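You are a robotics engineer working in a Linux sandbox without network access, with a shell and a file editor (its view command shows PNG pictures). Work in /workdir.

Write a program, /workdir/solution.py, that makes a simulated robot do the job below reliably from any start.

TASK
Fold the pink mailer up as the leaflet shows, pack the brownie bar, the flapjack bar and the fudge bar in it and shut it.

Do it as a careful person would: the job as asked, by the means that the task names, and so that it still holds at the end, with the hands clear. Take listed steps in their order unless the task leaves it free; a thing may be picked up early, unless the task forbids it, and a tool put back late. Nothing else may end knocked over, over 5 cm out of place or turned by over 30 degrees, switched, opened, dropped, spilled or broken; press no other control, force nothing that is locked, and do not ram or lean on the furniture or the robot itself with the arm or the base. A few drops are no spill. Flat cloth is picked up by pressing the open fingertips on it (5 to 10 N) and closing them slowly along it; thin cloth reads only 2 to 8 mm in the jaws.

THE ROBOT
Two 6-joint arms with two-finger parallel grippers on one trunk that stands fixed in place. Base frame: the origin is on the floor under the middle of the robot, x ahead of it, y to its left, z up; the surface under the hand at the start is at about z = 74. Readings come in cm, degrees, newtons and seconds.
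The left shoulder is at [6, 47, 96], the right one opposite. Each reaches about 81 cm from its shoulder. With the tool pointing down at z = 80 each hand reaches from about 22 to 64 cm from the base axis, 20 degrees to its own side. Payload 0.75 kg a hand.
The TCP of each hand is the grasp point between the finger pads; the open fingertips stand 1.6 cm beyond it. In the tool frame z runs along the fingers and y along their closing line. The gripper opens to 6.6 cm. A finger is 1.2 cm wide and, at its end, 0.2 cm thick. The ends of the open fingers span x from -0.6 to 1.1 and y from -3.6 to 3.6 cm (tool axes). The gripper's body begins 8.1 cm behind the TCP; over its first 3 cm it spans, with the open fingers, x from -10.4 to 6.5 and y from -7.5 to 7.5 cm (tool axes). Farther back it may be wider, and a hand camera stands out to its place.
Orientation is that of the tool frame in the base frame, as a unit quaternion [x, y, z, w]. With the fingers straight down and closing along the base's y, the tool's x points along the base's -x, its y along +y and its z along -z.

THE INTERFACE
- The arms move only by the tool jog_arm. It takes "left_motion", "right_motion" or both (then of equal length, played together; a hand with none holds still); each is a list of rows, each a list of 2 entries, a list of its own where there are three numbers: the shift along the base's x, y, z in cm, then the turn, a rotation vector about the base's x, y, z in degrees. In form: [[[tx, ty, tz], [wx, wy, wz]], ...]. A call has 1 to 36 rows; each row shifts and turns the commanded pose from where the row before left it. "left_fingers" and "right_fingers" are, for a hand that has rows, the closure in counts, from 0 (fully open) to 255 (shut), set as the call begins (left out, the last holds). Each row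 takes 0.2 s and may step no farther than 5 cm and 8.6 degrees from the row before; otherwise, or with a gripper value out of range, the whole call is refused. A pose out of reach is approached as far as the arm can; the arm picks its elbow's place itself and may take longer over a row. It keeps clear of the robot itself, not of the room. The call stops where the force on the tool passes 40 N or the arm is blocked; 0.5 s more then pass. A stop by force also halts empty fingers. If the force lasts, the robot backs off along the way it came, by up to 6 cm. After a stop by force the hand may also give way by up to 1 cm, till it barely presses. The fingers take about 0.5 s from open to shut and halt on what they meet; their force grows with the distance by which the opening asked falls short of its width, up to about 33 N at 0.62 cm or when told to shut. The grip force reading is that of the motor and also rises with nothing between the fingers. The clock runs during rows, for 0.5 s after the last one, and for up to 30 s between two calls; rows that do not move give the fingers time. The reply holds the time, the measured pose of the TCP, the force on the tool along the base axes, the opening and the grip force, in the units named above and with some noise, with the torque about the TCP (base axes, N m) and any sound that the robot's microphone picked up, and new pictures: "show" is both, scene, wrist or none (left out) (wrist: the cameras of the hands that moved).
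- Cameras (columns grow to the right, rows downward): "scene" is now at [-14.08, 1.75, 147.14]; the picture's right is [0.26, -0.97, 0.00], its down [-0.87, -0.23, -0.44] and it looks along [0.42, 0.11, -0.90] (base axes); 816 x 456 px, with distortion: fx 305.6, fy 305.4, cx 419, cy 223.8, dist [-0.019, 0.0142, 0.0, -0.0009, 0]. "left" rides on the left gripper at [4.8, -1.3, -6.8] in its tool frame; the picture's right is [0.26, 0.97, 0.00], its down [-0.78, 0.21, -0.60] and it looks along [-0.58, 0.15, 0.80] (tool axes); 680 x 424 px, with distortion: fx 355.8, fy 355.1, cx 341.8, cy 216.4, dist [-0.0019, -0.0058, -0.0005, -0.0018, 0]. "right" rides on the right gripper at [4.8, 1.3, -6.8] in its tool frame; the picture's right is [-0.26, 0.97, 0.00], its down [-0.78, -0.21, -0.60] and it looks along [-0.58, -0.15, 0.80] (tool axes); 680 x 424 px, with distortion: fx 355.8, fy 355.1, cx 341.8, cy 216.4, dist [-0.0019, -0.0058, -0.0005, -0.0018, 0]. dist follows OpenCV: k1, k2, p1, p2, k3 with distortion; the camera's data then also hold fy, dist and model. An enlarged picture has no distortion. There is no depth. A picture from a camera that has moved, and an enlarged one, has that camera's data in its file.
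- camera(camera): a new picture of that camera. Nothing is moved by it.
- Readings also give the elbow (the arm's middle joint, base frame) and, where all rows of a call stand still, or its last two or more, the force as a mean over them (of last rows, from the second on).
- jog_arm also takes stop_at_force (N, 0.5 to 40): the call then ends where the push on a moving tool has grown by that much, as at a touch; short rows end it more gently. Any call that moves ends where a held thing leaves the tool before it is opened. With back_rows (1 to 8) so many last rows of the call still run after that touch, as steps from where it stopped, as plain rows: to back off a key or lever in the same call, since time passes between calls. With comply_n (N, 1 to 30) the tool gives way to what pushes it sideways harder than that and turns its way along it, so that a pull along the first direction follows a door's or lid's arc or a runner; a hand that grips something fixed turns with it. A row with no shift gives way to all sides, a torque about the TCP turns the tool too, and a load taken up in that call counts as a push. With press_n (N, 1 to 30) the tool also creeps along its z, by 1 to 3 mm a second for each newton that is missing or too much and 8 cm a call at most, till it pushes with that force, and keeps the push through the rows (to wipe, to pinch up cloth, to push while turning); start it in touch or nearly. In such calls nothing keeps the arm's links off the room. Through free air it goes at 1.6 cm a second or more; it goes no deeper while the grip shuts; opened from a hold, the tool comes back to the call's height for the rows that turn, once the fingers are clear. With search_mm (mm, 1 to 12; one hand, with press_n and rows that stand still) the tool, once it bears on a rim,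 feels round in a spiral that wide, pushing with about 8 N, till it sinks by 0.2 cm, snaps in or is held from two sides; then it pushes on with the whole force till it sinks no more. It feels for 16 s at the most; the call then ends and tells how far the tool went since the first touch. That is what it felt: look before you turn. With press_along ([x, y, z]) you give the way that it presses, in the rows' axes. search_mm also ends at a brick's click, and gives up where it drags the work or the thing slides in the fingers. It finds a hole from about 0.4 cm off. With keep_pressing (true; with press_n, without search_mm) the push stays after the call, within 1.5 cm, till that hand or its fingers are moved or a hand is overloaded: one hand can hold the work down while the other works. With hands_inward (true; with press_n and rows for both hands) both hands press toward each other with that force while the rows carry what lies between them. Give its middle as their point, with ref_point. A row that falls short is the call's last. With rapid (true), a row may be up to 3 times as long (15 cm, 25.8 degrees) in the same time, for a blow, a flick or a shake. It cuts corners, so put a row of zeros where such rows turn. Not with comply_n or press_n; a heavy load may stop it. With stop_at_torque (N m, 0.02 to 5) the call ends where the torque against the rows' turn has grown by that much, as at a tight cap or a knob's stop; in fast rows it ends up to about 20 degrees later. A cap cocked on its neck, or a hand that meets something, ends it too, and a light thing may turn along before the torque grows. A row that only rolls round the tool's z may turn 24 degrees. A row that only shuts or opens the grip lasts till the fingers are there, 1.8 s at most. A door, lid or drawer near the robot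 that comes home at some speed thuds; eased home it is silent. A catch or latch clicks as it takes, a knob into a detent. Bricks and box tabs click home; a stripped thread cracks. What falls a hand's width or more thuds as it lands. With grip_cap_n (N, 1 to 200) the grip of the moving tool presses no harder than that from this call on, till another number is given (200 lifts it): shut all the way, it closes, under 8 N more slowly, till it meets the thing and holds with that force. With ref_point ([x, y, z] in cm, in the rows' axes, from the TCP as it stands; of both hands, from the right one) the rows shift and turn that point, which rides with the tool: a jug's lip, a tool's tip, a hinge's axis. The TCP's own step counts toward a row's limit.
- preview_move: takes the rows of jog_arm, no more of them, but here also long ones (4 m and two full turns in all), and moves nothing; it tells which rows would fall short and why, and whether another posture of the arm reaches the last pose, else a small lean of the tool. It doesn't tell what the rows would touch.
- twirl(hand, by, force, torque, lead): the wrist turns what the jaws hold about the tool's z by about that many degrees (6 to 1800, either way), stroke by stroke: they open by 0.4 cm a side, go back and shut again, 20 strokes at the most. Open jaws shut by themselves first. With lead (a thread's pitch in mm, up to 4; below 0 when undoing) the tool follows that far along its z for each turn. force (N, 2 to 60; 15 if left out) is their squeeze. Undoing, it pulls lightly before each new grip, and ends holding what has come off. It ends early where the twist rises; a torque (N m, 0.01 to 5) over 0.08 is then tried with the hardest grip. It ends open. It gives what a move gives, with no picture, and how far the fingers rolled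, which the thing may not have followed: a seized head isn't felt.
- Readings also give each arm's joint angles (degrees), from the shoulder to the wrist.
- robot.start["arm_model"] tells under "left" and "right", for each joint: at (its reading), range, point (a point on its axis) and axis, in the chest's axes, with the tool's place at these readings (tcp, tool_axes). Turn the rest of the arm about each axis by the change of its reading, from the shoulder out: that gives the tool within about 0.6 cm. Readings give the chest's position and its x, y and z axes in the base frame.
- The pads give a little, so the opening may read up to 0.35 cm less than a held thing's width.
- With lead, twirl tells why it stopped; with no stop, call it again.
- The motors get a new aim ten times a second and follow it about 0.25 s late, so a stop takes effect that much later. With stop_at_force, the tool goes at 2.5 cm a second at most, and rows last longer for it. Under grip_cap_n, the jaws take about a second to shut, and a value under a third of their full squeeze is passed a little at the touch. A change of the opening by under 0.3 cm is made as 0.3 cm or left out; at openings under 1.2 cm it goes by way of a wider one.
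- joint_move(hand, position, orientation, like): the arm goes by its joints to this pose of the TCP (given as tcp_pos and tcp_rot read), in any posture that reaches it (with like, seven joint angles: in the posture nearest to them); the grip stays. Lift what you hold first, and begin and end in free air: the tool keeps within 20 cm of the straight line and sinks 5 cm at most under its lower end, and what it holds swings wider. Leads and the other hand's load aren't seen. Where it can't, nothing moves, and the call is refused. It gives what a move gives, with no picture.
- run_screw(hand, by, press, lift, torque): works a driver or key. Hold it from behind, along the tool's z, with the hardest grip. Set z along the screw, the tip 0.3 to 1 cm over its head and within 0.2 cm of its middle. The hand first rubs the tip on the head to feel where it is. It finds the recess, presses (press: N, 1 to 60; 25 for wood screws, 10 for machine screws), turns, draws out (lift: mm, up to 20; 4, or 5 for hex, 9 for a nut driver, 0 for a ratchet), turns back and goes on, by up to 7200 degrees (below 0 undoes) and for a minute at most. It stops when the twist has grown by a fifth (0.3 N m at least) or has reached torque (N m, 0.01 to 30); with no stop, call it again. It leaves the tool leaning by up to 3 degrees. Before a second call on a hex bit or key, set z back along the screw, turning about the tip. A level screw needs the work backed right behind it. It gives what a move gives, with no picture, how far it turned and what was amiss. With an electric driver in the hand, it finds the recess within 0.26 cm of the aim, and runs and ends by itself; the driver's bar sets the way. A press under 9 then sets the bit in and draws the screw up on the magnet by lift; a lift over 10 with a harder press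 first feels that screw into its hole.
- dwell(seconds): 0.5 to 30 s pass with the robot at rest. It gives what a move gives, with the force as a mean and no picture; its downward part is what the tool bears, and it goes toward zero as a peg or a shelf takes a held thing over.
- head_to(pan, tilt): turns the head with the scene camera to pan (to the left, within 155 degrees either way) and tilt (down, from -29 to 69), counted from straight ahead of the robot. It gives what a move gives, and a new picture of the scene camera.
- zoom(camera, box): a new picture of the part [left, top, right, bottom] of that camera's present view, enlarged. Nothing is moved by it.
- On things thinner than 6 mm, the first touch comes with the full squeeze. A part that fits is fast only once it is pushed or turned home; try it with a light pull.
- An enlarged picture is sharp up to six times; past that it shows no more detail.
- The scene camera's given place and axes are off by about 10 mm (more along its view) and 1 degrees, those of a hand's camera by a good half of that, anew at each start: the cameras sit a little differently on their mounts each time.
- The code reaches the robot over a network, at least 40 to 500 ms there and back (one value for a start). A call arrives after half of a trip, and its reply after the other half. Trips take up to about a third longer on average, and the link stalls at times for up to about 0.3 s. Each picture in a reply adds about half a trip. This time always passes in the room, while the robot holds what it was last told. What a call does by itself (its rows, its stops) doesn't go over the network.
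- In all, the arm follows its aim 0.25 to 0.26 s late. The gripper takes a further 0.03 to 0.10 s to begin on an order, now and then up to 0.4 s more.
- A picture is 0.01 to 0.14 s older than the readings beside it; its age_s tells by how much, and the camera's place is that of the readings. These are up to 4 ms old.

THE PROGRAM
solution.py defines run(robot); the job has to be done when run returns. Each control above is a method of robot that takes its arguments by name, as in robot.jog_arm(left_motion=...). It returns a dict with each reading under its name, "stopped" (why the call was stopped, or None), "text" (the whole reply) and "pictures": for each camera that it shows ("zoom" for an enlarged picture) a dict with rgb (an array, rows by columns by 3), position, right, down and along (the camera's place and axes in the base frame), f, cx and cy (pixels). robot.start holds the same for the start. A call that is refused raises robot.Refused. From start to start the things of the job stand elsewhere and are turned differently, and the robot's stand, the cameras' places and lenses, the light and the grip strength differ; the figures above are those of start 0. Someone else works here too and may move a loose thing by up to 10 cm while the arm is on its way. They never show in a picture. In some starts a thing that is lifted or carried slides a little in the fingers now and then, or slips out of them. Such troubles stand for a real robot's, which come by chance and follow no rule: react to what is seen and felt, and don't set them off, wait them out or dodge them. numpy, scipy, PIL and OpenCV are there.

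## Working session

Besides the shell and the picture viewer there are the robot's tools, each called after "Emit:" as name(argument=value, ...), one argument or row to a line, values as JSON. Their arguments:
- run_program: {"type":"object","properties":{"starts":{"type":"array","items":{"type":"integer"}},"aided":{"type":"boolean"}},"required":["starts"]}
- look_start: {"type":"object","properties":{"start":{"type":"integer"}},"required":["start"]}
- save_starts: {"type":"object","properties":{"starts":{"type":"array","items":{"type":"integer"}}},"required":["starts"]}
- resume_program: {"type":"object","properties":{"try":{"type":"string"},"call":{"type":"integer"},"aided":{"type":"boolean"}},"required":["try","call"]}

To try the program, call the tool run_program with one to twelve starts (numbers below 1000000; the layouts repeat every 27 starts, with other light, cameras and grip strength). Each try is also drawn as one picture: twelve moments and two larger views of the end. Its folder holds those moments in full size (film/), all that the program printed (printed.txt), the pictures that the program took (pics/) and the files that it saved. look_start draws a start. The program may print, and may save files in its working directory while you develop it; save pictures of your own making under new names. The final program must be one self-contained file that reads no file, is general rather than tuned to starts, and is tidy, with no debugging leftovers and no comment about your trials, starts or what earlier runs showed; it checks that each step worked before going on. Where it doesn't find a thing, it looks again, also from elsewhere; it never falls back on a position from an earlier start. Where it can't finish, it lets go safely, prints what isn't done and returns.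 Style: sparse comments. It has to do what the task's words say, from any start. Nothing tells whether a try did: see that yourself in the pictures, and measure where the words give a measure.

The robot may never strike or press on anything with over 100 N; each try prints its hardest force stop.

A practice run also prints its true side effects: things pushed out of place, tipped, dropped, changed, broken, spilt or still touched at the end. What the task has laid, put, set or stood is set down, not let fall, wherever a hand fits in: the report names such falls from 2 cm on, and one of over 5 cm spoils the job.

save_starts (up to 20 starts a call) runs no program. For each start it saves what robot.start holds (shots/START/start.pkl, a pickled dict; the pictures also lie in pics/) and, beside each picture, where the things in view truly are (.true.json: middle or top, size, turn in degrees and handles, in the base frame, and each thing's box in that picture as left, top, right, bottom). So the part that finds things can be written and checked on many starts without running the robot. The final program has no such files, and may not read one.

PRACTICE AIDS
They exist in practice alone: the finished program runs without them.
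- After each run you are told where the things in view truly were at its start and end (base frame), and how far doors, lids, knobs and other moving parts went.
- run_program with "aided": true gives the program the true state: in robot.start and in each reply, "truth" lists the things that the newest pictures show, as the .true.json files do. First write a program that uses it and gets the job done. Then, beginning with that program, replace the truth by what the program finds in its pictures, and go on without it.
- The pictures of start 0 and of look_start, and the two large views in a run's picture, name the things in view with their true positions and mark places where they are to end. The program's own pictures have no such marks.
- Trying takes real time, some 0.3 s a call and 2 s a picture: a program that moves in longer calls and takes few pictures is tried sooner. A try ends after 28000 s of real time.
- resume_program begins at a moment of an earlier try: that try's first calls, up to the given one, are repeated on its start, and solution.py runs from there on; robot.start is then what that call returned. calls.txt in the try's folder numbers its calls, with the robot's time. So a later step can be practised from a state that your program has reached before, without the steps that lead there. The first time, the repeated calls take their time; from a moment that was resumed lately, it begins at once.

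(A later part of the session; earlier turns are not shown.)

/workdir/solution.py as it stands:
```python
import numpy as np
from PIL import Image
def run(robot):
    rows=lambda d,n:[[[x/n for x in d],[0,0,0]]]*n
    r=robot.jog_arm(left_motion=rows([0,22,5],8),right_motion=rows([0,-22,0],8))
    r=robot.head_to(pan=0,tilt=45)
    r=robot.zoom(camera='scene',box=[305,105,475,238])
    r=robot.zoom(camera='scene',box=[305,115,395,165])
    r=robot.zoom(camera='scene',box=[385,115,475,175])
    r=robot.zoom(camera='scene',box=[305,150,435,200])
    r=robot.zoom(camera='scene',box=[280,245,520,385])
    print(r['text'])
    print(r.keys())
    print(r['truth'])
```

View /workdir/runs/004_start19/pics/003_zoom.png

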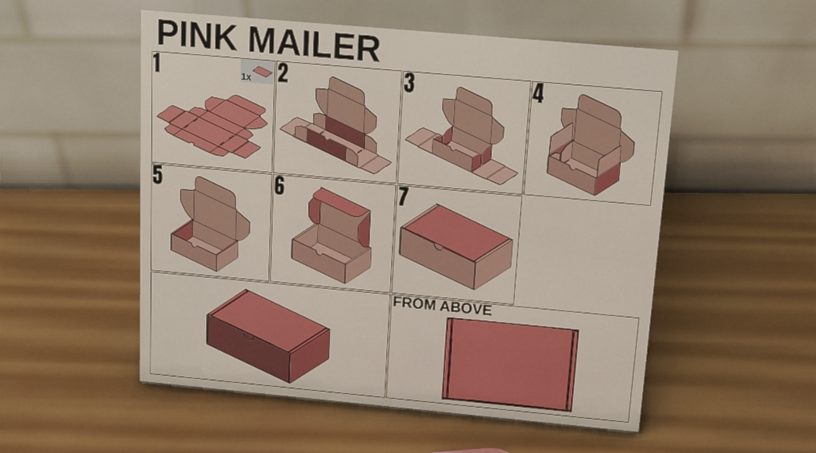

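View /workdir/runs/004_start19/pics/004_zoom.png

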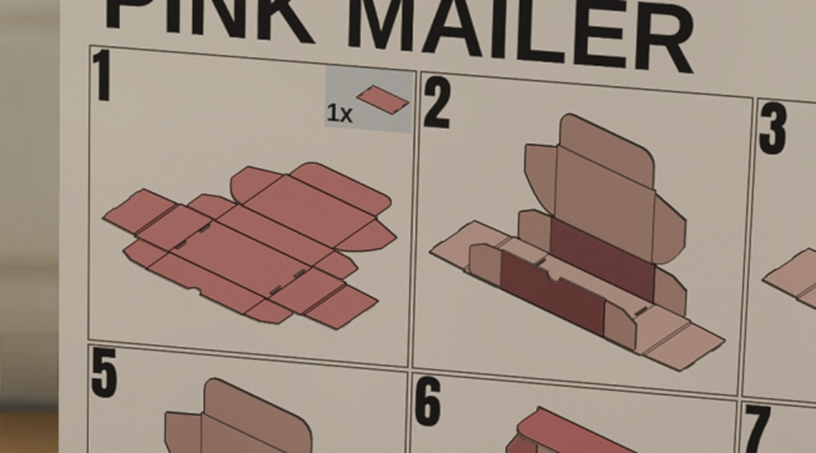

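View /workdir/runs/004_start19/pics/005_zoom.png

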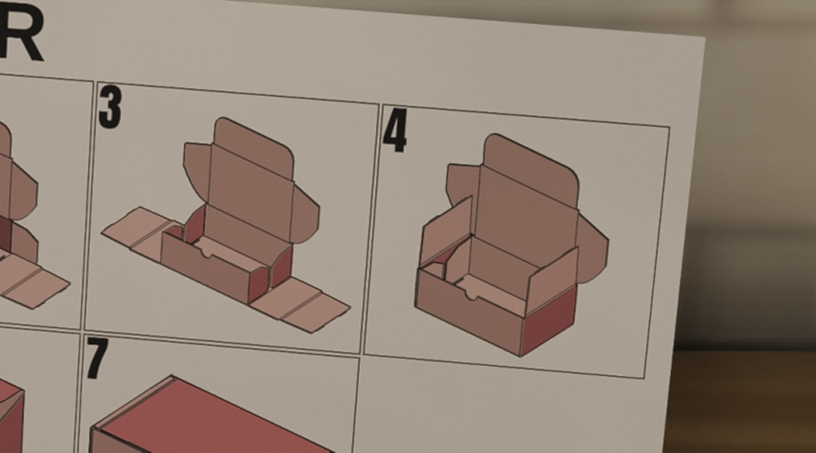

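View /workdir/runs/004_start19/pics/006_zoom.png

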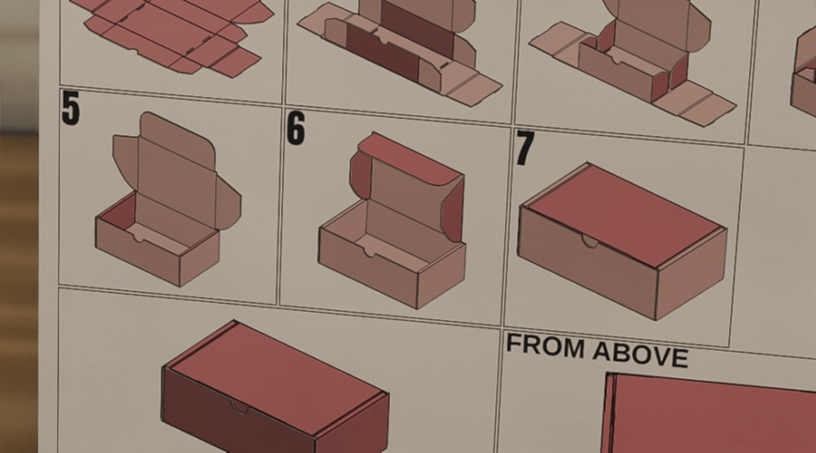

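View /workdir/runs/004_start19/pics/007_zoom.png

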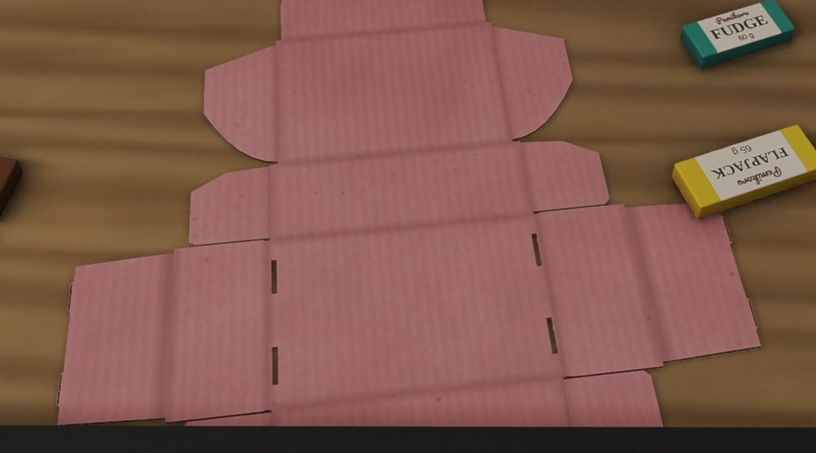

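```bash
cd /workdir; cat > /tmp/geo.py <<'E'
import json,numpy as np,collections
acc=collections.defaultdict(list)
for s in range(27):
    th={}
    for c in ['scene','left','right']:
        for t in json.load(open(f'shots/{s}/pics/000_{c}.true.json'))['things']: th[t['name']]=t
    m=th['pink mailer'];a=np.radians(m['yaw']+90);R=np.array([[np.cos(a),-np.sin(a)],[np.sin(a),np.cos(a)]]);c=np.array(m['centre'][:2])
    loc=lambda p:(np.array(p[:2])-c)@R
    for n,t in th.items():
        if 'pivot' in t:
            acc[n].append(np.r_[loc(t['pivot']),loc(t['centre']),loc(t['handles'][0]) if 'handles' in t else [0,0]])
    print(s,m['centre'][:2],m['yaw']+90,' | '.join(f"{n[:5]} {th[n]['centre'][:2]} {th[n]['yaw']:.0f} L{np.round(loc(th[n]['centre']),0)} z{th[n]['centre'][2]}" for n in ['brownie bar','flapjack bar','fudge bar'] if n in th))
np.set_printoptions(precision=2,suppress=True)
for n in sorted(acc): print(n[12:].ljust(18),len(acc[n]),np.mean(acc[n],0))
E
python3 /tmp/geo.py; python3 -c "
import pickle
for s in range(0,27,2):
    d=pickle.load(open(f'shots/{s}/start.pkl','rb'));print(s,d['left_tcp_pos'],d['right_tcp_pos'],d['pictures']['scene']['position'],d['head pan, tilt'],d['pictures']['scene']['f'],d['pictures']['left']['f'],d['arm_model']['left']['point'][1],d['chest position'])"
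```

```text
0 [25.7, 6.2] -17.0 brown [39.5, 37.4] 27 L[ 4. 34.] z74.9 | flapj [33.6, -37.9] 20 L[ 20. -40.] z74.8 | fudge [40.1, -24.9] -104 L[ 23. -26.] z74.8
1 [34.3, -11.7] -22.0 brown [39.5, 32.1] 153 L[-12.  43.] z74.9 | flapj [47.2, -37.2] -130 L[ 22. -19.] z75.0 | fudge [58.1, -20.1] -29 L[25.  1.] z75.0
2 [29.2, -6.9] 22.0 brown [45.2, 19.4] -161 L[25. 18.] z74.9 | flapj [35.4, -36.8] 104 L[ -5. -30.] z74.8 | fudge [52.0, -30.3] 87 L[ 12. -30.] z74.8
3 [36.8, 16.3] 34.0 brown [31.9, 46.1] 117 L[13. 27.] z74.9 | flapj [50.1, -15.9] 162 L[ -7. -34.] z74.8 | fudge [43.4, -27.1] -95 L[-19. -40.] z74.8
4 [25.2, 0.2] -5.0 brown [33.1, 34.6] 55 L[ 5. 35.] z74.9 | flapj [35.8, -26.6] 179 L[ 13. -26.] z74.8 | fudge [47.6, -18.9] 137 L[ 24. -17.] z75.0
5 [31.8, -8.1] -25.0 brown [26.3, 37.7] 118 L[-24.  39.] z74.9 | flapj [29.7, -34.9] 12 L[  9. -25.] z74.8 | fudge [46.3, -32.6] 177 L[ 23. -16.] z74.8
6 [31.2, -0.8] 4.0 brown [56.0, 23.0] -68 L[26. 22.] z74.9 | flapj [53.2, -33.4] 135 L[ 20. -34.] z74.8 | fudge [59.8, -19.0] -169 L[ 27. -20.] z74.8
7 [33.8, 2.4] -4.0 brown [50.7, 26.0] 96 L[15. 25.] z74.9 | flapj [54.9, -37.2] 18 L[ 24. -38.] z74.8 | fudge [46.4, -27.8] 9 L[ 15. -29.] z74.8
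8 [29.8, 2.3] 11.0 brown [38.6, 27.3] 161 L[13. 23.] z74.9 | flapj [41.4, -35.1] 124 L[  4. -39.] z74.8 | fudge [54.3, -29.8] 83 L[ 18. -36.] z74.8
9 [31.4, 3.8] 15.0 brown [32.2, 31.6] 130 L[ 8. 27.] z74.9 | flapj [35.5, -30.1] 137 L[ -5. -34.] z74.8 | fudge [57.6, -27.2] 104 L[ 17. -37.] z74.8
10 [26.4, -2.3] -37.0 brown [39.7, 29.3] 136 L[-8. 33.] z74.9 | flapj [40.9, -33.9] -155 L[ 31. -17.] z74.8 | fudge [52.1, -22.7] 171 L[33. -1.] z75.0
11 [36.3, -4.7] -21.0 brown [36.4, 24.6] -60 L[-10.  27.] z74.9 | flapj [29.1, -39.4] -120 L[  6. -35.] z74.8 | fudge [48.6, -40.4] 114 L[ 24. -29.] z74.8
12 [27.5, 1.3] -3.0 brown [35.1, 45.7] 27 L[ 5. 45.] z74.9 | flapj [27.0, -39.9] -95 L[  2. -41.] z74.8 | fudge [33.5, -23.6] 15 L[  7. -25.] z74.8
13 [28.7, -1.1] 20.0 brown [37.5, 31.0] 131 L[19. 27.] z74.9 | flapj [36.9, -34.5] -138 L[ -4. -34.] z74.8 | fudge [48.4, -26.7] 156 L[ 10. -31.] z74.8
14 [28.9, 7.9] 25.0 brown [42.4, 36.8] 113 L[24. 20.] z74.9 | flapj [62.9, -17.4] 74 L[ 20. -37.] z74.8 | fudge [45.5, -16.8] 137 L[  5. -29.] z74.8
15 [32.6, 3.0] 39.0 brown [51.0, 45.6] 58 L[41. 22.] z74.9 | flapj [28.1, -21.7] 17 L[-19. -16.] z74.8 | fudge [53.0, -24.1] 138 L[ -1. -34.] z74.8
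16 [32.0, 8.6] -22.0 brown [44.8, 34.6] 21 L[ 2. 29.] z74.9 | flapj [46.6, -20.8] -102 L[ 25. -22.] z74.8 | fudge [57.2, -24.1] 69 L[ 36. -21.] z74.8
17 [27.2, -13.8] -23.0 brown [42.0, 21.6] 102 L[-0. 38.] z74.9 | flapj [54.1, -42.4] 173 L[ 36. -16.] z74.8 | fudge [60.4, -26.1] -35 L[35.  2.] z74.8
18 [31.1, -3.2] 32.0 brown [34.8, 39.9] -109 L[26. 35.] z74.9 | flapj [23.6, -31.4] -111 L[-21. -20.] z74.8 | fudge [40.8, -41.4] -129 L[-12. -38.] z74.8
19 [30.0, 3.8] 7.0 brown [39.4, 37.9] -100 L[13. 33.] z74.9 | flapj [40.5, -20.6] 111 L[  7. -25.] z75.0 | fudge [53.7, -21.9] -69 L[ 20. -28.] z74.8
20 [30.0, -2.4] -28.0 brown [31.0, 36.0] -20 L[-17.  34.] z74.9 | flapj [59.7, -36.7] -135 L[ 42. -16.] z74.8 | fudge [45.4, -31.5] -164 L[ 27. -18.] z74.8
21 [32.4, 3.3] 29.0 brown [44.3, 33.4] 172 L[25. 21.] z74.9 | flapj [26.4, -38.1] 157 L[-25. -33.] z74.8 | fudge [50.9, -30.5] -180 L[ -0. -39.] z74.8
22 [34.3, -6.2] -23.0 brown [41.7, 41.4] -107 L[-12.  47.] z74.9 | flapj [48.6, -22.2] 106 L[19. -9.] z75.0 | fudge [54.8, -33.7] -38 L[ 30. -17.] z74.8
23 [28.8, 3.7] 19.0 brown [48.0, 34.9] 63 L[28. 23.] z74.9 | flapj [36.5, -31.2] -165 L[ -4. -36.] z74.8 | fudge [59.4, -33.4] 93 L[ 17. -45.] z74.8
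24 [31.9, 10.7] 1.0 brown [52.4, 31.0] -16 L[21. 20.] z74.9 | flapj [30.3, -30.9] 49 L[ -2. -42.] z74.8 | fudge [53.6, -15.0] 139 L[ 21. -26.] z74.8
25 [27.3, -6.3] -10.0 brown [37.2, 28.0] -38 L[ 4. 35.] z74.9 | flapj [34.8, -40.2] -144 L[ 13. -32.] z74.8 | fudge [51.7, -24.6] -144 L[ 27. -14.] z74.8
26 [31.5, -3.0] 3.0 brown [32.6, 32.6] 144 L[ 3. 35.] z74.9 | flapj [30.5, -34.2] 31 L[ -3. -31.] z74.8 | fudge [51.3, -31.8] 109 L[ 18. -30.] z74.8
back wall          26 [ 6.09 -0.01  9.31 -0.01  0.    0.  ]
front wall         15 [-6.11 -0.01 -9.27  0.01  0.    0.  ]
left back ear      26 [ 9.36  9.32  9.15 12.05  8.75 14.24]
left front ear     14 [-9.34  9.35 -9.13 12.06 -8.72 14.25]
left inner wall    22 [-0.01 16.46  0.01 19.6   0.   21.99]
left lid wing      15 [18.41  8.75 18.65 11.16 19.92 13.54]
left outer wall    27 [ 0.01  9.58 -0.01 12.79  0.    0.  ]
left wall top      26 [-0.01 15.97  0.   16.24  0.    0.  ]
lid                18 [12.49 -0.02 18.48 -0.02  0.    0.  ]
right back ear     21 [  9.35  -9.35   9.14 -12.07   8.75 -14.25]
right front ear    9 [ -9.35  -9.33  -9.17 -12.04  -8.78 -14.24]
right inner wall   18 [  0.   -16.47  -0.01 -19.62   0.   -22.01]
right lid wing     12 [ 18.4   -8.75  18.65 -11.17  19.9  -13.55]
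right outer wall   22 [ -0.01  -9.57  -0.02 -12.79   0.     0.  ]
right wall top     18 [ -0.03 -15.99  -0.02 -16.24   0.     0.  ]
tuck flap          8 [24.42 -0.05 27.35 -0.04 29.47 -0.06]
0 [37.62, 18.13, 97.25] [30.91, -17.1, 106.48] [-14.08   1.75 147.14] [14.8, 64.1] 305.6 355.8 [6.0, 47.0, 0.0] [0.0, 0.01, 96.0]
2 [35.16, 2.65, 99.0] [32.44, -30.05, 102.06] [-12.98  -3.08 148.59] [-21.8, 53.1] 367.3 355.8 [6.0, 47.0, 0.0] [0.01, -0.0, 96.0]
4 [27.72, 8.4, 107.09] [37.0, -19.3, 99.46] [-13.73  -1.32 147.36] [-10.8, 62.3] 375.9 355.8 [6.0, 47.0, 0.0] [0.0, -0.01, 96.01]
6 [33.73, 10.68, 103.12] [32.08, -14.77, 103.26] [-13.05  -2.93 148.45] [-20.9, 54.1] 304.7 355.8 [6.0, 47.0, 0.0] [-0.0, -0.0, 96.01]
8 [28.13, 6.56, 105.17] [38.94, -24.19, 103.96] [-13.06  -0.36 147.87] [-2.8, 58.3] 367.0 355.8 [6.0, 47.0, 0.0] [-0.02, 0.0, 96.01]
10 [33.59, 11.11, 103.08] [38.81, -29.27, 105.16] [-14.43  -1.61 146.85] [-14.4, 66.5] 298.4 355.8 [6.0, 47.0, 0.0] [-0.01, 0.0, 95.99]
12 [33.1, 12.54, 101.37] [32.43, -14.0, 102.44] [-12.64  -0.53 148.32] [-3.7, 55.0] 330.7 355.8 [6.0, 47.0, 0.0] [0.01, -0.01, 96.01]
14 [31.92, 15.29, 103.15] [34.39, -7.42, 97.27] [-1.2190e+01  5.0000e-02  1.4884e+02] [0.3, 51.4] 308.9 355.8 [6.0, 47.0, 0.0] [0.02, -0.0, 96.0]
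16 [30.65, 17.72, 105.87] [26.73, -11.0, 106.98] [-12.38   2.06 147.78] [13.9, 54.6] 345.7 355.8 [6.0, 47.0, 0.0] [-0.01, 0.0, 95.99]
18 [34.72, 6.26, 103.01] [45.99, -28.45, 96.86] [-12.76  -0.92 148.24] [-6.6, 55.6] 390.3 355.8 [6.0, 47.0, 0.0] [-0.0, -0.01, 95.99]
20 [34.53, 7.3, 101.12] [44.21, -25.69, 96.42] [-12.72  -1.42 148.36] [-10.1, 54.8] 390.9 355.8 [6.0, 47.0, 0.0] [0.0, -0.01, 96.01]
22 [28.42, 5.31, 105.23] [44.94, -29.66, 99.0] [-11.5   -0.38 149.85] [-2.4, 44.9] 346.6 355.8 [6.0, 47.0, 0.0] [0.01, 0.03, 96.01]
24 [35.47, 22.25, 107.34] [26.98, -10.43, 106.72] [-12.79   0.52 148.15] [3.7, 56.2] 342.9 355.8 [6.0, 47.0, 0.0] [-0.0, -0.0, 96.0]
26 [34.42, 7.45, 97.19] [35.87, -21.43, 101.66] [-13.29   0.9  147.69] [6.9, 59.7] 364.2 355.8 [6.0, 47.0, 0.0] [0.0, 0.01, 96.0]
```

```bash
mkdir -p /workdir/dev; cd /workdir; cat > dev/lib0.py <<'E'
import numpy as np, time
from scipy.spatial.transform import Rotation as Rot
np.set_printoptions(precision=2,suppress=True,linewidth=200)
DOWN=np.diag([-1.,1,-1])
def rz(a): return Rot.from_euler('z',a,degrees=True).as_matrix()
def ry(a): return Rot.from_euler('y',a,degrees=True).as_matrix()
def rx(a): return Rot.from_euler('x',a,degrees=True).as_matrix()
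def rv(R): return Rot.from_matrix(R).as_rotvec(degrees=True)
class Rig:
    def __init__(s,robot):
        s.robot=robot; s.last=dict(robot.start)
        s.cmd={h:s.pose(h) for h in('left','right')}
    def pose(s,h):
        return np.array(s.last[h+'_tcp_pos']),Rot.from_quat(s.last[h+'_tcp_rot']).as_matrix()
    def call(s,name,**k):
        r=getattr(s.robot,name)(**k); s.last.update(r); return r
    def go(s,step=3.,turn=6.,n=None,**k):
        T={h:k.pop(h) for h in('left','right') if h in k}
        T={h:(np.array(t[0],float),t[1] if t[1] is not None else s.cmd[h][1]) for h,t in T.items()}
        D={h:(t[0]-s.cmd[h][0],rv(t[1]@s.cmd[h][1].T)) for h,t in T.items()}
        n=n or int(max([1]+[max(np.ceil(np.linalg.norm(d)/step),np.ceil(np.linalg.norm(w)/turn)) for d,w in D.values()]))
        n=min(n,36)
        for h,(d,w) in D.items():
            k[h+'_motion']=[[list(map(float,d/n)),list(map(float,w/n))]]*n
            s.cmd[h]=T[h]
        r=s.call('jog_arm',**k)
        for h in T: s.rep(h,r)
        return r
    def rep(s,h,r=None):
        p,R=s.pose(h)
        print(f"t{s.last['time']:.1f}",h[0],p,'err',p-s.cmd[h][0],rv(R@s.cmd[h][1].T).round(1),'F',s.last[h+'_contact_force'],'w',s.last[h+'_grip_width'],s.last.get('stopped') or '')
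E
cat > /tmp/e.py <<'E'
def run(robot):
    import os; print(os.getcwd(), os.path.exists('/workdir/dev/lib0.py'))
    g=Rig(robot); t0=time.time()
    g.go(left=([35,35,100],DOWN),right=([35,0,95],DOWN))
    g.call('head_to',pan=0,tilt=47)
    g.call('zoom',camera='scene',box=[300,130,540,330])
    g.go(right=([35,0,95],rz(90)@DOWN),right_fingers=255,show='wrist')
    g.call('zoom',camera='scene',box=[300,130,540,330])
    g.go(right=([35,0,95],ry(-45)@rz(90)@DOWN),right_fingers=255)
    g.call('zoom',camera='scene',box=[270,130,570,380])
    g.go(right=([35,0,95],ry(-45)@DOWN),right_fingers=255)
    g.call('zoom',camera='scene',box=[270,130,570,380])
    g.go(right=([35,0,95],ry(-45)@DOWN),right_fingers=0)
    g.call('zoom',camera='scene',box=[270,130,570,380])
    g.go(right=([38,4,100],ry(25)@DOWN),show='wrist')
    g.go(right=([30,4,90],ry(15)@DOWN),show='wrist')
    print(time.time()-t0)
E
cat dev/lib0.py /tmp/e.py > solution.py
```

```text
(no output)
```

Emit:
run_program(
  starts=[7],
)

```text
start 7: the program ran to its end; ended at 20 s after 13 calls; force stops 0; side effects: none; picture: runs/005_start7/film.png
truly, at the start (base frame, cm): pink mailer middle [33.8, 2.4, 74.1], turned -94.0 degrees; brownie bar middle [50.7, 26.0, 74.9], turned 96.0 degrees; pink mailer inside top [34.2, 2.3, 74.2], turned -94.0 degrees; flapjack bar middle [54.9, -37.2, 74.8], turned 18.0 degrees; fudge bar middle [46.4, -27.8, 74.8], turned 9.0 degrees; pink mailer right inner wall middle [32.4, -17.2, 74.1], turned to 0.0 degrees (shut 90.0, open 0.0); pink mailer right wall top middle [32.7, -13.8, 74.1], turned to 0.0 degrees (shut 90.0, open 0.0); pink mailer right outer wall middle [32.9, -10.4, 74.1], turned to 0.0 degrees (shut 90.0, open 0.0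); pink mailer left outer wall middle [34.7, 15.1, 74.1], turned to 0.0 degrees (shut 90.0, open 0.0); pink mailer right back ear middle [42.1, -10.3, 74.1], turned to 0.0 degrees (shut 90.0, open 0.0); pink mailer left wall top middle [34.9, 18.6, 74.1], turned to 0.0 degrees (shut 90.0, open 0.0); pink mailer left front ear middle [25.5, 15.0, 74.1], turned to -0.0 degrees (shut 90.0, open 0.0); pink mailer left back ear middle [43.8, 13.8, 74.1], turned to 0.0 degrees (shut 90.0, open 0.0); pink mailer front wall middle [24.6, 3.0, 74.1], turned to 0.0 degrees (shut 90.0, open 0.0); pink mailer left inner wall middle [35.2, 21.9, 74.1], turned to 0.0 degrees (shut 90.0, open 0.0); pink mailer back wall middle [43.1, 1.7, 74.1], turned to -0.0 degrees (shut 90.0, open 0.0)
truly, at the end (base frame, cm): pink mailer middle [33.8, 2.4, 74.1], turned -94.0 degrees; brownie bar middle [50.7, 26.0, 74.9], turned 96.0 degrees; pink mailer inside top [34.2, 2.3, 74.2], turned -94.0 degrees; flapjack bar middle [54.9, -37.2, 74.8], turned 18.0 degrees; fudge bar middle [46.4, -27.8, 74.8], turned 9.0 degrees; pink mailer front wall middle [24.6, 3.0, 74.1], turned to 0.0 degrees (shut 90.0, open 0.0); pink mailer right front ear middle [23.8, -9.0, 74.1], turned to -0.0 degrees (shut 90.0, open 0.0); pink mailer right outer wall middle [32.9, -10.4, 74.1], turned to 0.0 degrees (shut 90.0, open 0.0); pink mailer left front ear middle [25.5, 15.0, 74.1], turned to -0.0 degrees (shut 90.0, open 0.0); pink mailer back wall middle [43.1, 1.7, 74.1], turned to -0.0 degrees (shut 90.0, open 0.0); pink mailer left outer wall middle [34.7, 15.1, 74.1], turned to 0.0 degrees (shut 90.0, open 0.0); pink mailer right wall top middle [32.7, -13.8, 74.1], turned to 0.0 degrees (shut 90.0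, open 0.0); pink mailer left wall top middle [34.9, 18.6, 74.1], turned to 0.0 degrees (shut 90.0, open 0.0); pink mailer right back ear middle [42.1, -10.3, 74.1], turned to 0.0 degrees (shut 90.0, open 0.0); pink mailer left back ear middle [43.8, 13.8, 74.1], turned to 0.0 degrees (shut 90.0, open 0.0); pink mailer right inner wall middle [32.4, -17.2, 74.1], turned to 0.0 degrees (shut 90.0, open 0.0)
truly, parts that move: pink mailer right inner wall turns from 90 (shut) to 0 (open) degrees: 0 at the start, 0 to 0 on the way, 0 at the end; pink mailer right wall top turns from 90 (shut) to 0 (open) degrees: 0 at the start, 0 to 0 on the way, 0 at the end; pink mailer right outer wall turns from 90 (shut) to 0 (open) degrees: 0 at the start, 0 to 0 on the way, 0 at the end; pink mailer left outer wall turns from 90 (shut) to 0 (open) degrees: 0 at the start, 0 to 0 on the way, 0 at the end; pink mailer right back ear turns from 90 (shut) to 0 (open) degrees: 0 at the start, 0 to 0 on the way, 0 at the end; pink mailer left wall top turns from 90 (shut) to 0 (open) degrees: 0 at the start, 0 to 0 on the way, 0 at the end; pink mailer left front ear turns from 90 (shut) to 0 (open) degrees: -0 at the start, -0 to -0 on the way, -0 at the end; pink mailer left back ear turns from 90 (shut) to 0 (open) degrees: 0 at the start, 0 to 0 on the way, 0 at the end
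/workdir/runs/005_start7 True
t2.4 l [ 34.95  34.96 100.25] err [-0.05 -0.04  0.25] [-0.5  0.7  0.1] F [7.7, -3.7, 2.0] w 6.6 
t2.4 r [35.15 -0.12 94.64] err [ 0.15 -0.12 -0.36] [-0.3 -0.2  0.3] F [3.7, 6.5, 2.6] w 6.6 
t7.7 r [34.72  0.1  94.75] err [-0.28  0.1  -0.25] [-0.5  1.8 -0.2] F [-11.4, -16.3, -4.0] w 0.0 
t10.2 r [35.15 -0.09 93.65] err [ 0.15 -0.09 -1.35] [-1.3  2.2  0.5] F [5.3, 15.0, -0.9] w 0.0 
t14.1 r [35.19 -0.23 93.88] err [ 0.19 -0.23 -1.12] [-1.6  0.2  0.6] F [3.6, 9.5, -0.5] w 0.0 
t15.5 r [35.16 -0.32 93.91] err [ 0.16 -0.32 -1.09] [-1.7  0.2  0.4] F [-1.5, -3.6, -1.8] w 6.6 
t17.9 r [36.59  2.17 97.36] err [-1.41 -1.83 -2.64] [ -0.6 -32.5   0.1] F [-0.4, -1.5, 2.2] w 6.6 
t19.8 r [28.55  1.85 86.52] err [-1.45 -2.15 -3.48] [ -1.5 -31.9   0.8] F [5.5, 15.1, -1.8] w 6.6 
23.23346257209778
```

```bash
cd /workdir; d=$(ls -d runs/* | tail -1); cat $d/printed.txt; ls $d/pics/*.png
```

```text
/workdir/runs/005_start7 True
t2.4 l [ 34.95  34.96 100.25] err [-0.05 -0.04  0.25] [-0.5  0.7  0.1] F [7.7, -3.7, 2.0] w 6.6 
t2.4 r [35.15 -0.12 94.64] err [ 0.15 -0.12 -0.36] [-0.3 -0.2  0.3] F [3.7, 6.5, 2.6] w 6.6 
t7.7 r [34.72  0.1  94.75] err [-0.28  0.1  -0.25] [-0.5  1.8 -0.2] F [-11.4, -16.3, -4.0] w 0.0 
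t10.2 r [35.15 -0.09 93.65] err [ 0.15 -0.09 -1.35] [-1.3  2.2  0.5] F [5.3, 15.0, -0.9] w 0.0 
t14.1 r [35.19 -0.23 93.88] err [ 0.19 -0.23 -1.12] [-1.6  0.2  0.6] F [3.6, 9.5, -0.5] w 0.0 
t15.5 r [35.16 -0.32 93.91] err [ 0.16 -0.32 -1.09] [-1.7  0.2  0.4] F [-1.5, -3.6, -1.8] w 6.6 
t17.9 r [36.59  2.17 97.36] err [-1.41 -1.83 -2.64] [ -0.6 -32.5   0.1] F [-0.4, -1.5, 2.2] w 6.6 
t19.8 r [28.55  1.85 86.52] err [-1.45 -2.15 -3.48] [ -1.5 -31.9   0.8] F [5.5, 15.1, -1.8] w 6.6 
23.23346257209778
runs/005_start7/pics/000_left.png
runs/005_start7/pics/000_right.png
runs/005_start7/pics/000_scene.png
runs/005_start7/pics/002_scene.png
runs/005_start7/pics/003_zoom.png
runs/005_start7/pics/004_right.png
runs/005_start7/pics/005_zoom.png
runs/005_start7/pics/008_zoom.png
runs/005_start7/pics/010_zoom.png
runs/005_start7/pics/013_zoom.png
runs/005_start7/pics/014_right.png
runs/005_start7/pics/015_right.png
```

```bash
cd /workdir; d=$(ls -d runs/* | tail -1); cat $d/calls.txt; python3 -c "
from PIL import Image
d='$d/pics/'
fs=['003_zoom','005_zoom','008_zoom','010_zoom','013_zoom','004_right','014_right','015_right']
W=Image.new('RGB',(816*2,456*4))
for i,f in enumerate(fs):
    im=Image.open(d+f+'.png')
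    if 'zoom' in f: im=im.point(lambda v:255*(v/255)**0.55)
    W.paste(im,((i%2)*816,(i//2)*456))
W.save('/tmp/m.png')"
```

```text
1 2.4 s jog_arm
2 3.7 s head_to
3 3.9 s zoom
4 7.7 s jog_arm
5 7.9 s zoom
6 10.2 s jog_arm
7 10.3 s zoom
8 14.1 s jog_arm
9 14.2 s zoom
10 15.5 s jog_arm
11 15.7 s zoom
12 17.9 s jog_arm
13 19.8 s jog_arm
```

View /tmp/m.png

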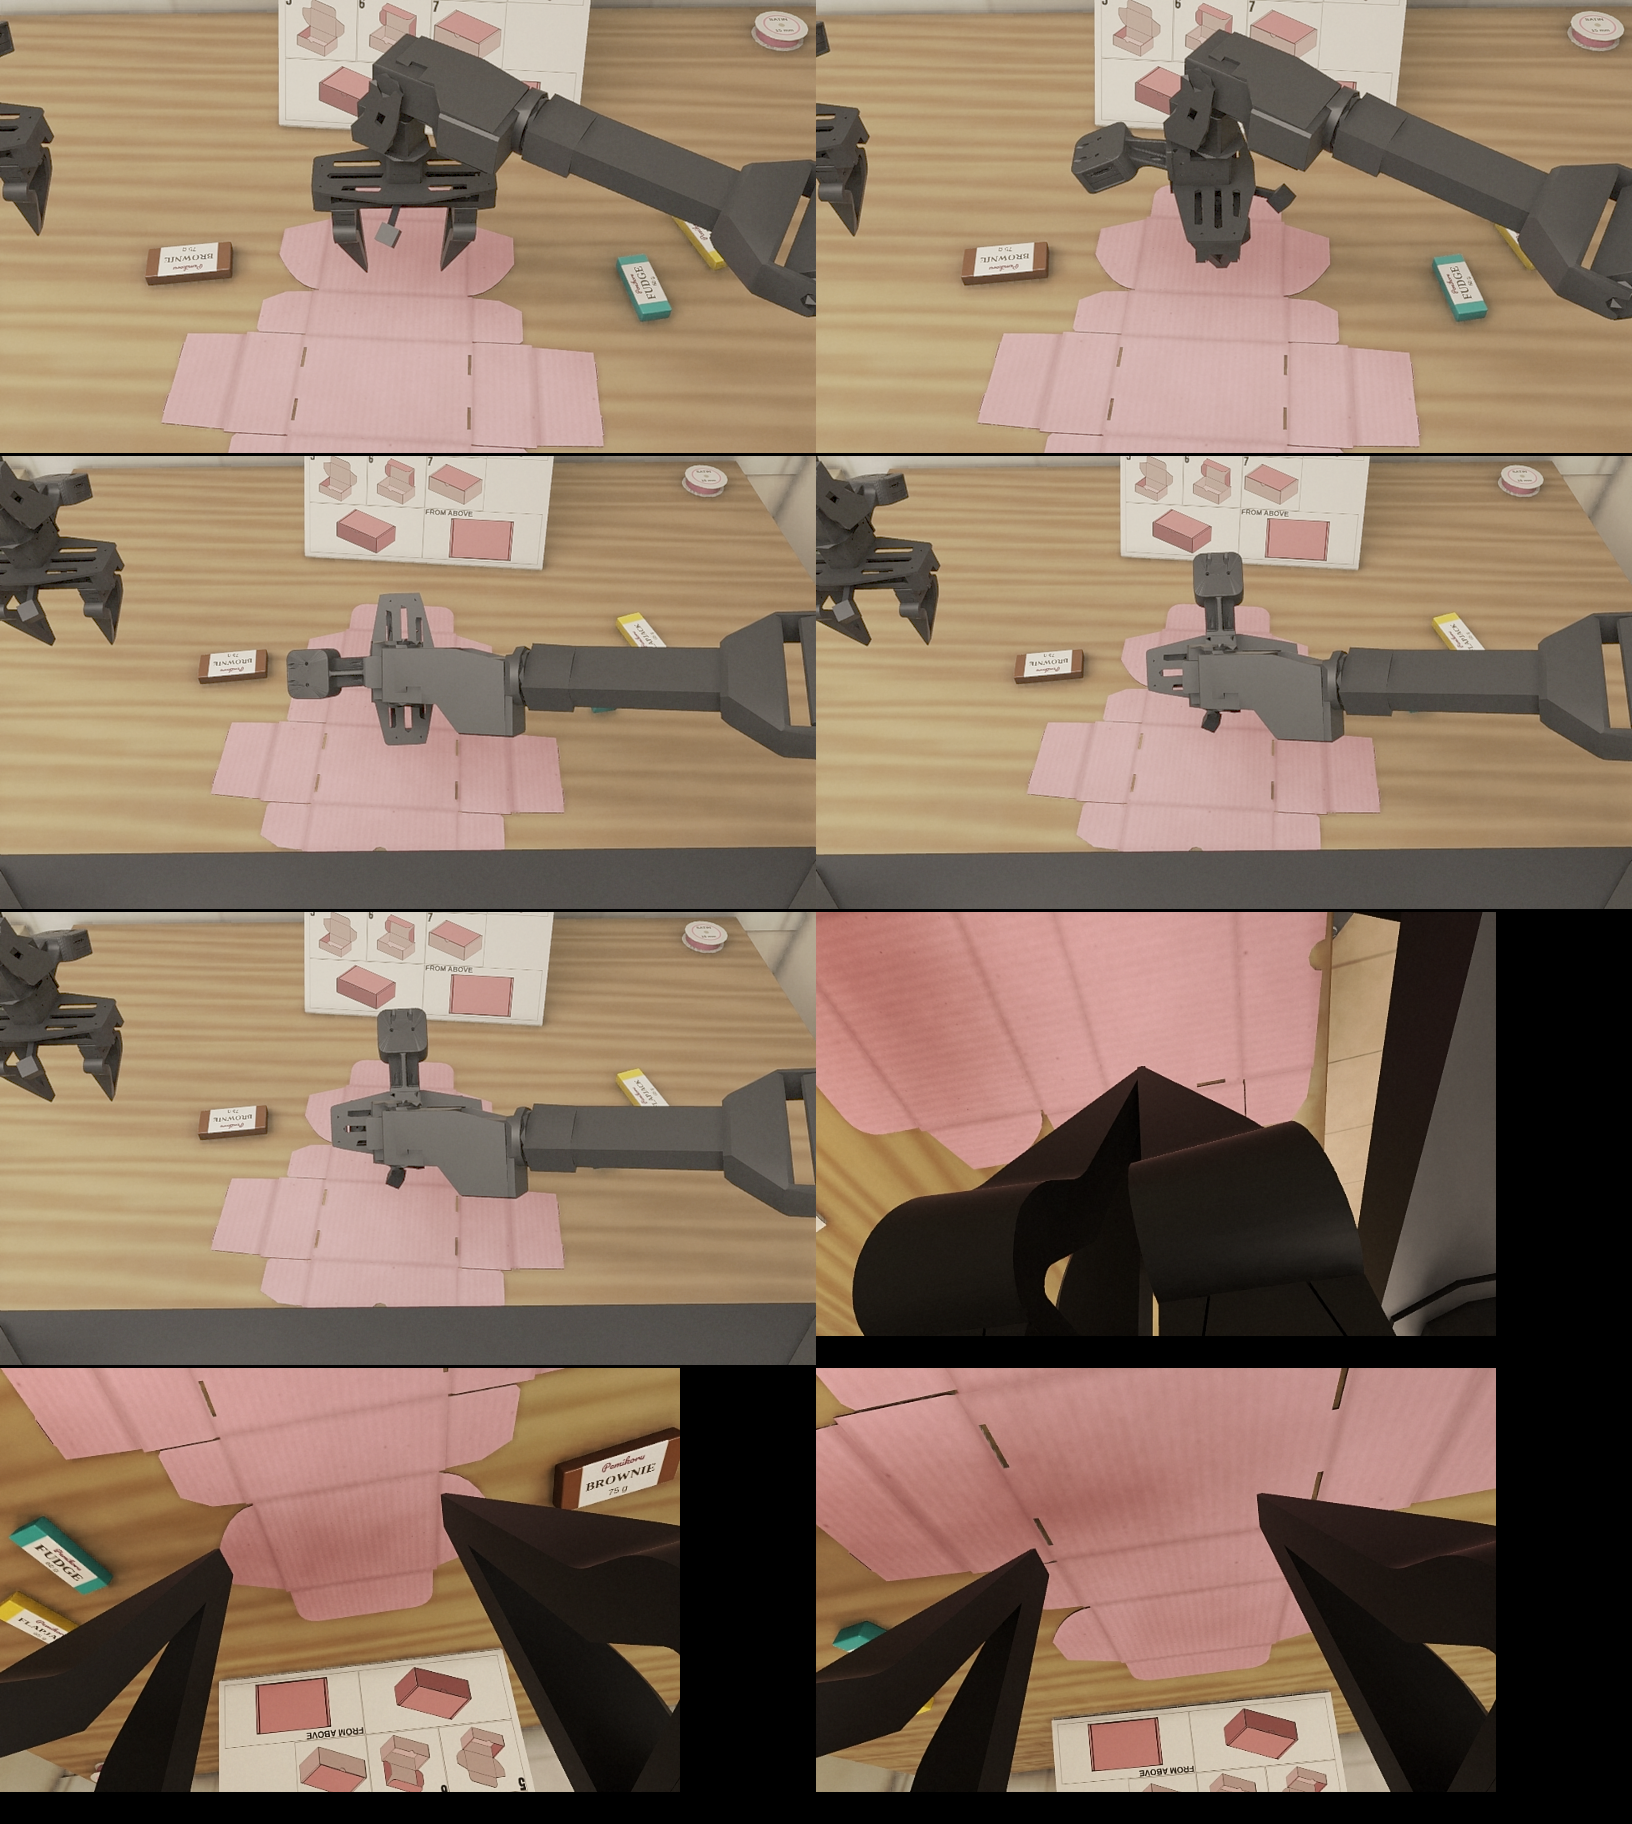

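```bash
cd /workdir
cat > /tmp/e.py <<'E'
def run(robot):
    g=Rig(robot)
    g.go(left=([35,35,100],DOWN),right=([35,0,95],DOWN))
    r=g.go(right=([35,0,95],ry(-45)@DOWN),right_fingers=255); print(r['text'])
    r=g.go(right=([38,4,100],ry(25)@DOWN)); print(r['text']); print(r.keys())
    r=robot.preview_move(right_motion=[[[0,0,-10],[0,20,0]],[[0,0,0],[0,40,0]],[[0,0,0],[0,40,0]]]); print(r)
E
cat dev/lib0.py /tmp/e.py > solution.py
```

```text
(no output)
```

Emit:
run_program(
  starts=[7],
)

```text
start 7: the program ran to its end; ended at 7 s after 4 calls; force stops 0; side effects: none; picture: runs/006_start7/film.png
truly, at the start (base frame, cm): pink mailer middle [33.8, 2.4, 74.1], turned -94.0 degrees; brownie bar middle [50.7, 26.0, 74.9], turned 96.0 degrees; pink mailer inside top [34.2, 2.3, 74.2], turned -94.0 degrees; flapjack bar middle [54.9, -37.2, 74.8], turned 18.0 degrees; fudge bar middle [46.4, -27.8, 74.8], turned 9.0 degrees; pink mailer right inner wall middle [32.4, -17.2, 74.1], turned to 0.0 degrees (shut 90.0, open 0.0); pink mailer right wall top middle [32.7, -13.8, 74.1], turned to 0.0 degrees (shut 90.0, open 0.0); pink mailer right outer wall middle [32.9, -10.4, 74.1], turned to 0.0 degrees (shut 90.0, open 0.0); pink mailer left outer wall middle [34.7, 15.1, 74.1], turned to 0.0 degrees (shut 90.0, open 0.0); pink mailer right back ear middle [42.1, -10.3, 74.1], turned to 0.0 degrees (shut 90.0, open 0.0); pink mailer left wall top middle [34.9, 18.6, 74.1], turned to 0.0 degrees (shut 90.0, open 0.0); pink mailer left front ear middle [25.5, 15.0, 74.1], turned to -0.0 degrees (shut 90.0, open 0.0); pink mailer left back ear middle [43.8, 13.8, 74.1], turned to 0.0 degrees (shut 90.0, open 0.0); pink mailer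 front wall middle [24.6, 3.0, 74.1], turned to 0.0 degrees (shut 90.0, open 0.0); pink mailer left inner wall middle [35.2, 21.9, 74.1], turned to 0.0 degrees (shut 90.0, open 0.0); pink mailer back wall middle [43.1, 1.7, 74.1], turned to -0.0 degrees (shut 90.0, open 0.0)
truly, at the end (base frame, cm): pink mailer middle [33.8, 2.4, 74.1], turned -94.0 degrees; brownie bar middle [50.7, 26.0, 74.9], turned 96.0 degrees; pink mailer inside top [34.2, 2.3, 74.2], turned -94.0 degrees; flapjack bar middle [54.9, -37.2, 74.8], turned 18.0 degrees; fudge bar middle [46.4, -27.8, 74.8], turned 9.0 degrees; pink mailer back wall middle [43.1, 1.7, 74.1], turned to -0.0 degrees (shut 90.0, open 0.0); pink mailer front wall middle [24.6, 3.0, 74.1], turned to 0.0 degrees (shut 90.0, open 0.0); pink mailer left outer wall middle [34.7, 15.1, 74.1], turned to 0.0 degrees (shut 90.0, open 0.0); pink mailer right outer wall middle [32.9, -10.4, 74.1], turned to 0.0 degrees (shut 90.0, open 0.0); pink mailer left back ear middle [43.8, 13.8, 74.1], turned to 0.0 degrees (shut 90.0, open 0.0); pink mailer right back ear middle [42.1, -10.3, 74.1], turned to 0.0 degrees (shut 90.0, open 0.0); pink mailer lid middle [52.2, 1.1, 74.1], turned to -0.0 degrees (shut 90.0, open 0.0); pink mailer left wall top middle [34.9, 18.6, 74.1], turned to 0.0 degrees (shut 90.0, open 0.0); pink mailer right wall top middle [32.7, -13.8, 74.1], turned to 0.0 degrees (shut 90.0, open 0.0); pink mailer left front ear middle [25.5, 15.0, 74.1], turned to -0.0 degrees (shut 90.0, open 0.0); pink mailer right front ear middle [23.8, -9.0, 74.1], turned to -0.0 degrees (shut 90.0, open 0.0)
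truly, parts that move: pink mailer right inner wall turns from 90 (shut) to 0 (open) degrees: 0 at the start, 0 to 0 on the way, 0 at the end; pink mailer right wall top turns from 90 (shut) to 0 (open) degrees: 0 at the start, 0 to 0 on the way, 0 at the end; pink mailer right outer wall turns from 90 (shut) to 0 (open) degrees: 0 at the start, 0 to 0 on the way, 0 at the end; pink mailer left outer wall turns from 90 (shut) to 0 (open) degrees: 0 at the start, 0 to 0 on the way, 0 at the end; pink mailer right back ear turns from 90 (shut) to 0 (open) degrees: 0 at the start, 0 to 0 on the way, 0 at the end; pink mailer left wall top turns from 90 (shut) to 0 (open) degrees: 0 at the start, 0 to 0 on the way, 0 at the end; pink mailer left front ear turns from 90 (shut) to 0 (open) degrees: -0 at the start, -0 to -0 on the way, -0 at the end; pink mailer left back ear turns from 90 (shut) to 0 (open) degrees: 0 at the start, 0 to 0 on the way, 0 at the end
ip_width: 6.6
left_grip_force: 0.0
left_joint angles: [22.2, -7.2, 0.0, 109.3, 0.7, 78.4, 22.1]
left_elbow: [8.02, 46.2, 126.49]
right_tcp_pos: [35.13, -0.04, 93.73]
right_tcp_rot: [-0.009, 0.925, -0.01, 0.379]
right_contact_force: [4.7, 13.0, -1.1]
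right_torque: [-0.11, 0.1, -0.01]
right_grip_width: 0.0
right_grip_force: 21.9
right_joint angles: [72.2, 32.8, 0.0, 76.7, -48.0, 64.6, 90.4]
right_elbow: [12.52, -26.71, 117.99]
right joints allow a turn about the tool's z of: [80.0, -260.0]
chest position: [-0.0, 0.01, 96.0]
chest axes: [[1.0, 0.0, 0.0], [0.0, 1.0, 0.0], [0.0, 0.0, 1.0]]
head pan, tilt: [-16.7, 45.2]
t6.7 r [36.56  2.19 97.41] err [-1.44 -1.81 -2.59] [ -0.4 -32.6  -0. ] F [-5.3, -7.8, -0.8] w 0.0 
time: 6.7
left_tcp_pos: [34.92, 34.98, 100.23]
left_tcp_rot: [-0.001, 1.0, -0.004, -0.006]
left_contact_force: [5.9, -4.0, 1.9]
left_torque: [0.08, 0.08, 0.07]
left_grip_width: 6.6
left_grip_force: 0.0
left_joint angles: [22.2, -7.2, 0.0, 109.3, 0.7, 78.4, 22.1]
left_elbow: [8.02, 46.2, 126.49]
right_tcp_pos: [36.56, 2.19, 97.41]
right_tcp_rot: [0.001, 0.998, -0.003, 0.066]
right_contact_force: [-5.3, -7.8, -0.8]
right_torque: [0.06, -0.1, -0.12]
right_grip_width: 0.0
right_grip_force: 22.0
right_joint angles: [60.4, 56.0, 0.0, 15.8, -6.9, 104.7, 58.5]
right_elbow: [19.9, -22.5, 107.81]
right hand out of reach, approached as far as the arm can: row 7 (row 7: the arm is stretched; short by 0.4 cm and 3.0 degrees)
right joints allow a turn about the tool's z of: [110.0, -230.0]
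chest position: [-0.0, 0.01, 96.0]
chest axes: [[1.0, 0.0, 0.0], [0.0, 1.0, 0.0], [0.0, 0.0, 1.0]]
head pan, tilt: [-16.7, 45.2]
dict_keys(['stopped', 'text', 'time', 'left_tcp_pos', 'left_tcp_rot', 'left_contact_force', 'left_torque', 'left_grip_width', 'left_grip_force', 'left_joint angles', 'left_elbow', 'right_tcp_pos', 'right_tcp_rot', 'right_contact_force', 'right_torque', 'right_grip_width', 'right_grip_force', 'right_joint angles', 'right_elbow', 'right hand out of reach, approached as far as the arm can', "right joints allow a turn about the tool's z of", 'chest position', 'chest axes', 'head pan, tilt', 'pictures'])
{'stopped': None, 'text': 'right hand would fall short: row 1, 2, 3 (row 1: the arm is stretched; short by 3.4 cm and 7.0 degrees; no clear posture reaches the last pose from here)', 'right hand would fall short': 'row 1, 2, 3 (row 1: the arm is stretched; short by 3.4 cm and 7.0 degrees; no clear posture reaches the last pose from here)', 'pictures': {}}
```

```bash
cd /workdir; cat >> dev/lib0.py <<'E'
def frame(z,y):
    z=np.array(z,float);z/=np.linalg.norm(z);y=np.array(y,float);y=y-z*(y@z);y/=np.linalg.norm(y)
    return np.c_[np.cross(y,z),y,z]
def project(pic,P):
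    d=np.atleast_2d(P)-np.array(pic['position'])
    z=d@np.array(pic['along']);x=d@np.array(pic['right'])/z;y=d@np.array(pic['down'])/z
    k=pic.get('dist')
    if k is not None:
        r2=x*x+y*y;s=1+k[0]*r2+k[1]*r2*r2+k[4]*r2**3
        x,y=x*s+2*k[2]*x*y+k[3]*(r2+2*x*x),y*s+k[2]*(r2+2*y*y)+2*k[3]*x*y
    return np.c_[pic['f']*x+pic['cx'],pic.get('fy',pic['f'])*y+pic['cy']]
E
cat > /tmp/e.py <<'E'
import pickle
def run(robot):
    g=Rig(robot)
    P=np.array([32,2,105.])
    g.go(left=([35,35,100],DOWN),right=(P+[0,-8,0],frame([0,1,-1],[0,1,1])))
    r=g.call('head_to',pan=0,tilt=44); pic=r['pictures']['scene']
    v=P-pic['position']; v/=np.linalg.norm(v)
    out=[]
    def shot():
        c=project(pic,P+[0,-8,0])[0]
        r=g.call('zoom',camera='scene',box=[int(c[0]-100),int(c[1]-80),int(c[0]+100),int(c[1]+80)])
        out.append((g.pose('right'),r['pictures']['zoom']))
    z=np.array([0,1,0.])
    g.go(right=(P,frame(z,np.cross(z,v)*np.sign(np.cross(z,v)[2])))); shot()
    g.go(right=(P,None),right_fingers=255,n=5); shot()
    g.go(right=(P,frame(z,-v))); shot()
    pickle.dump(out,open('out.pkl','wb'))
E
cat dev/lib0.py /tmp/e.py > solution.py
```

```text
(no output)
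```

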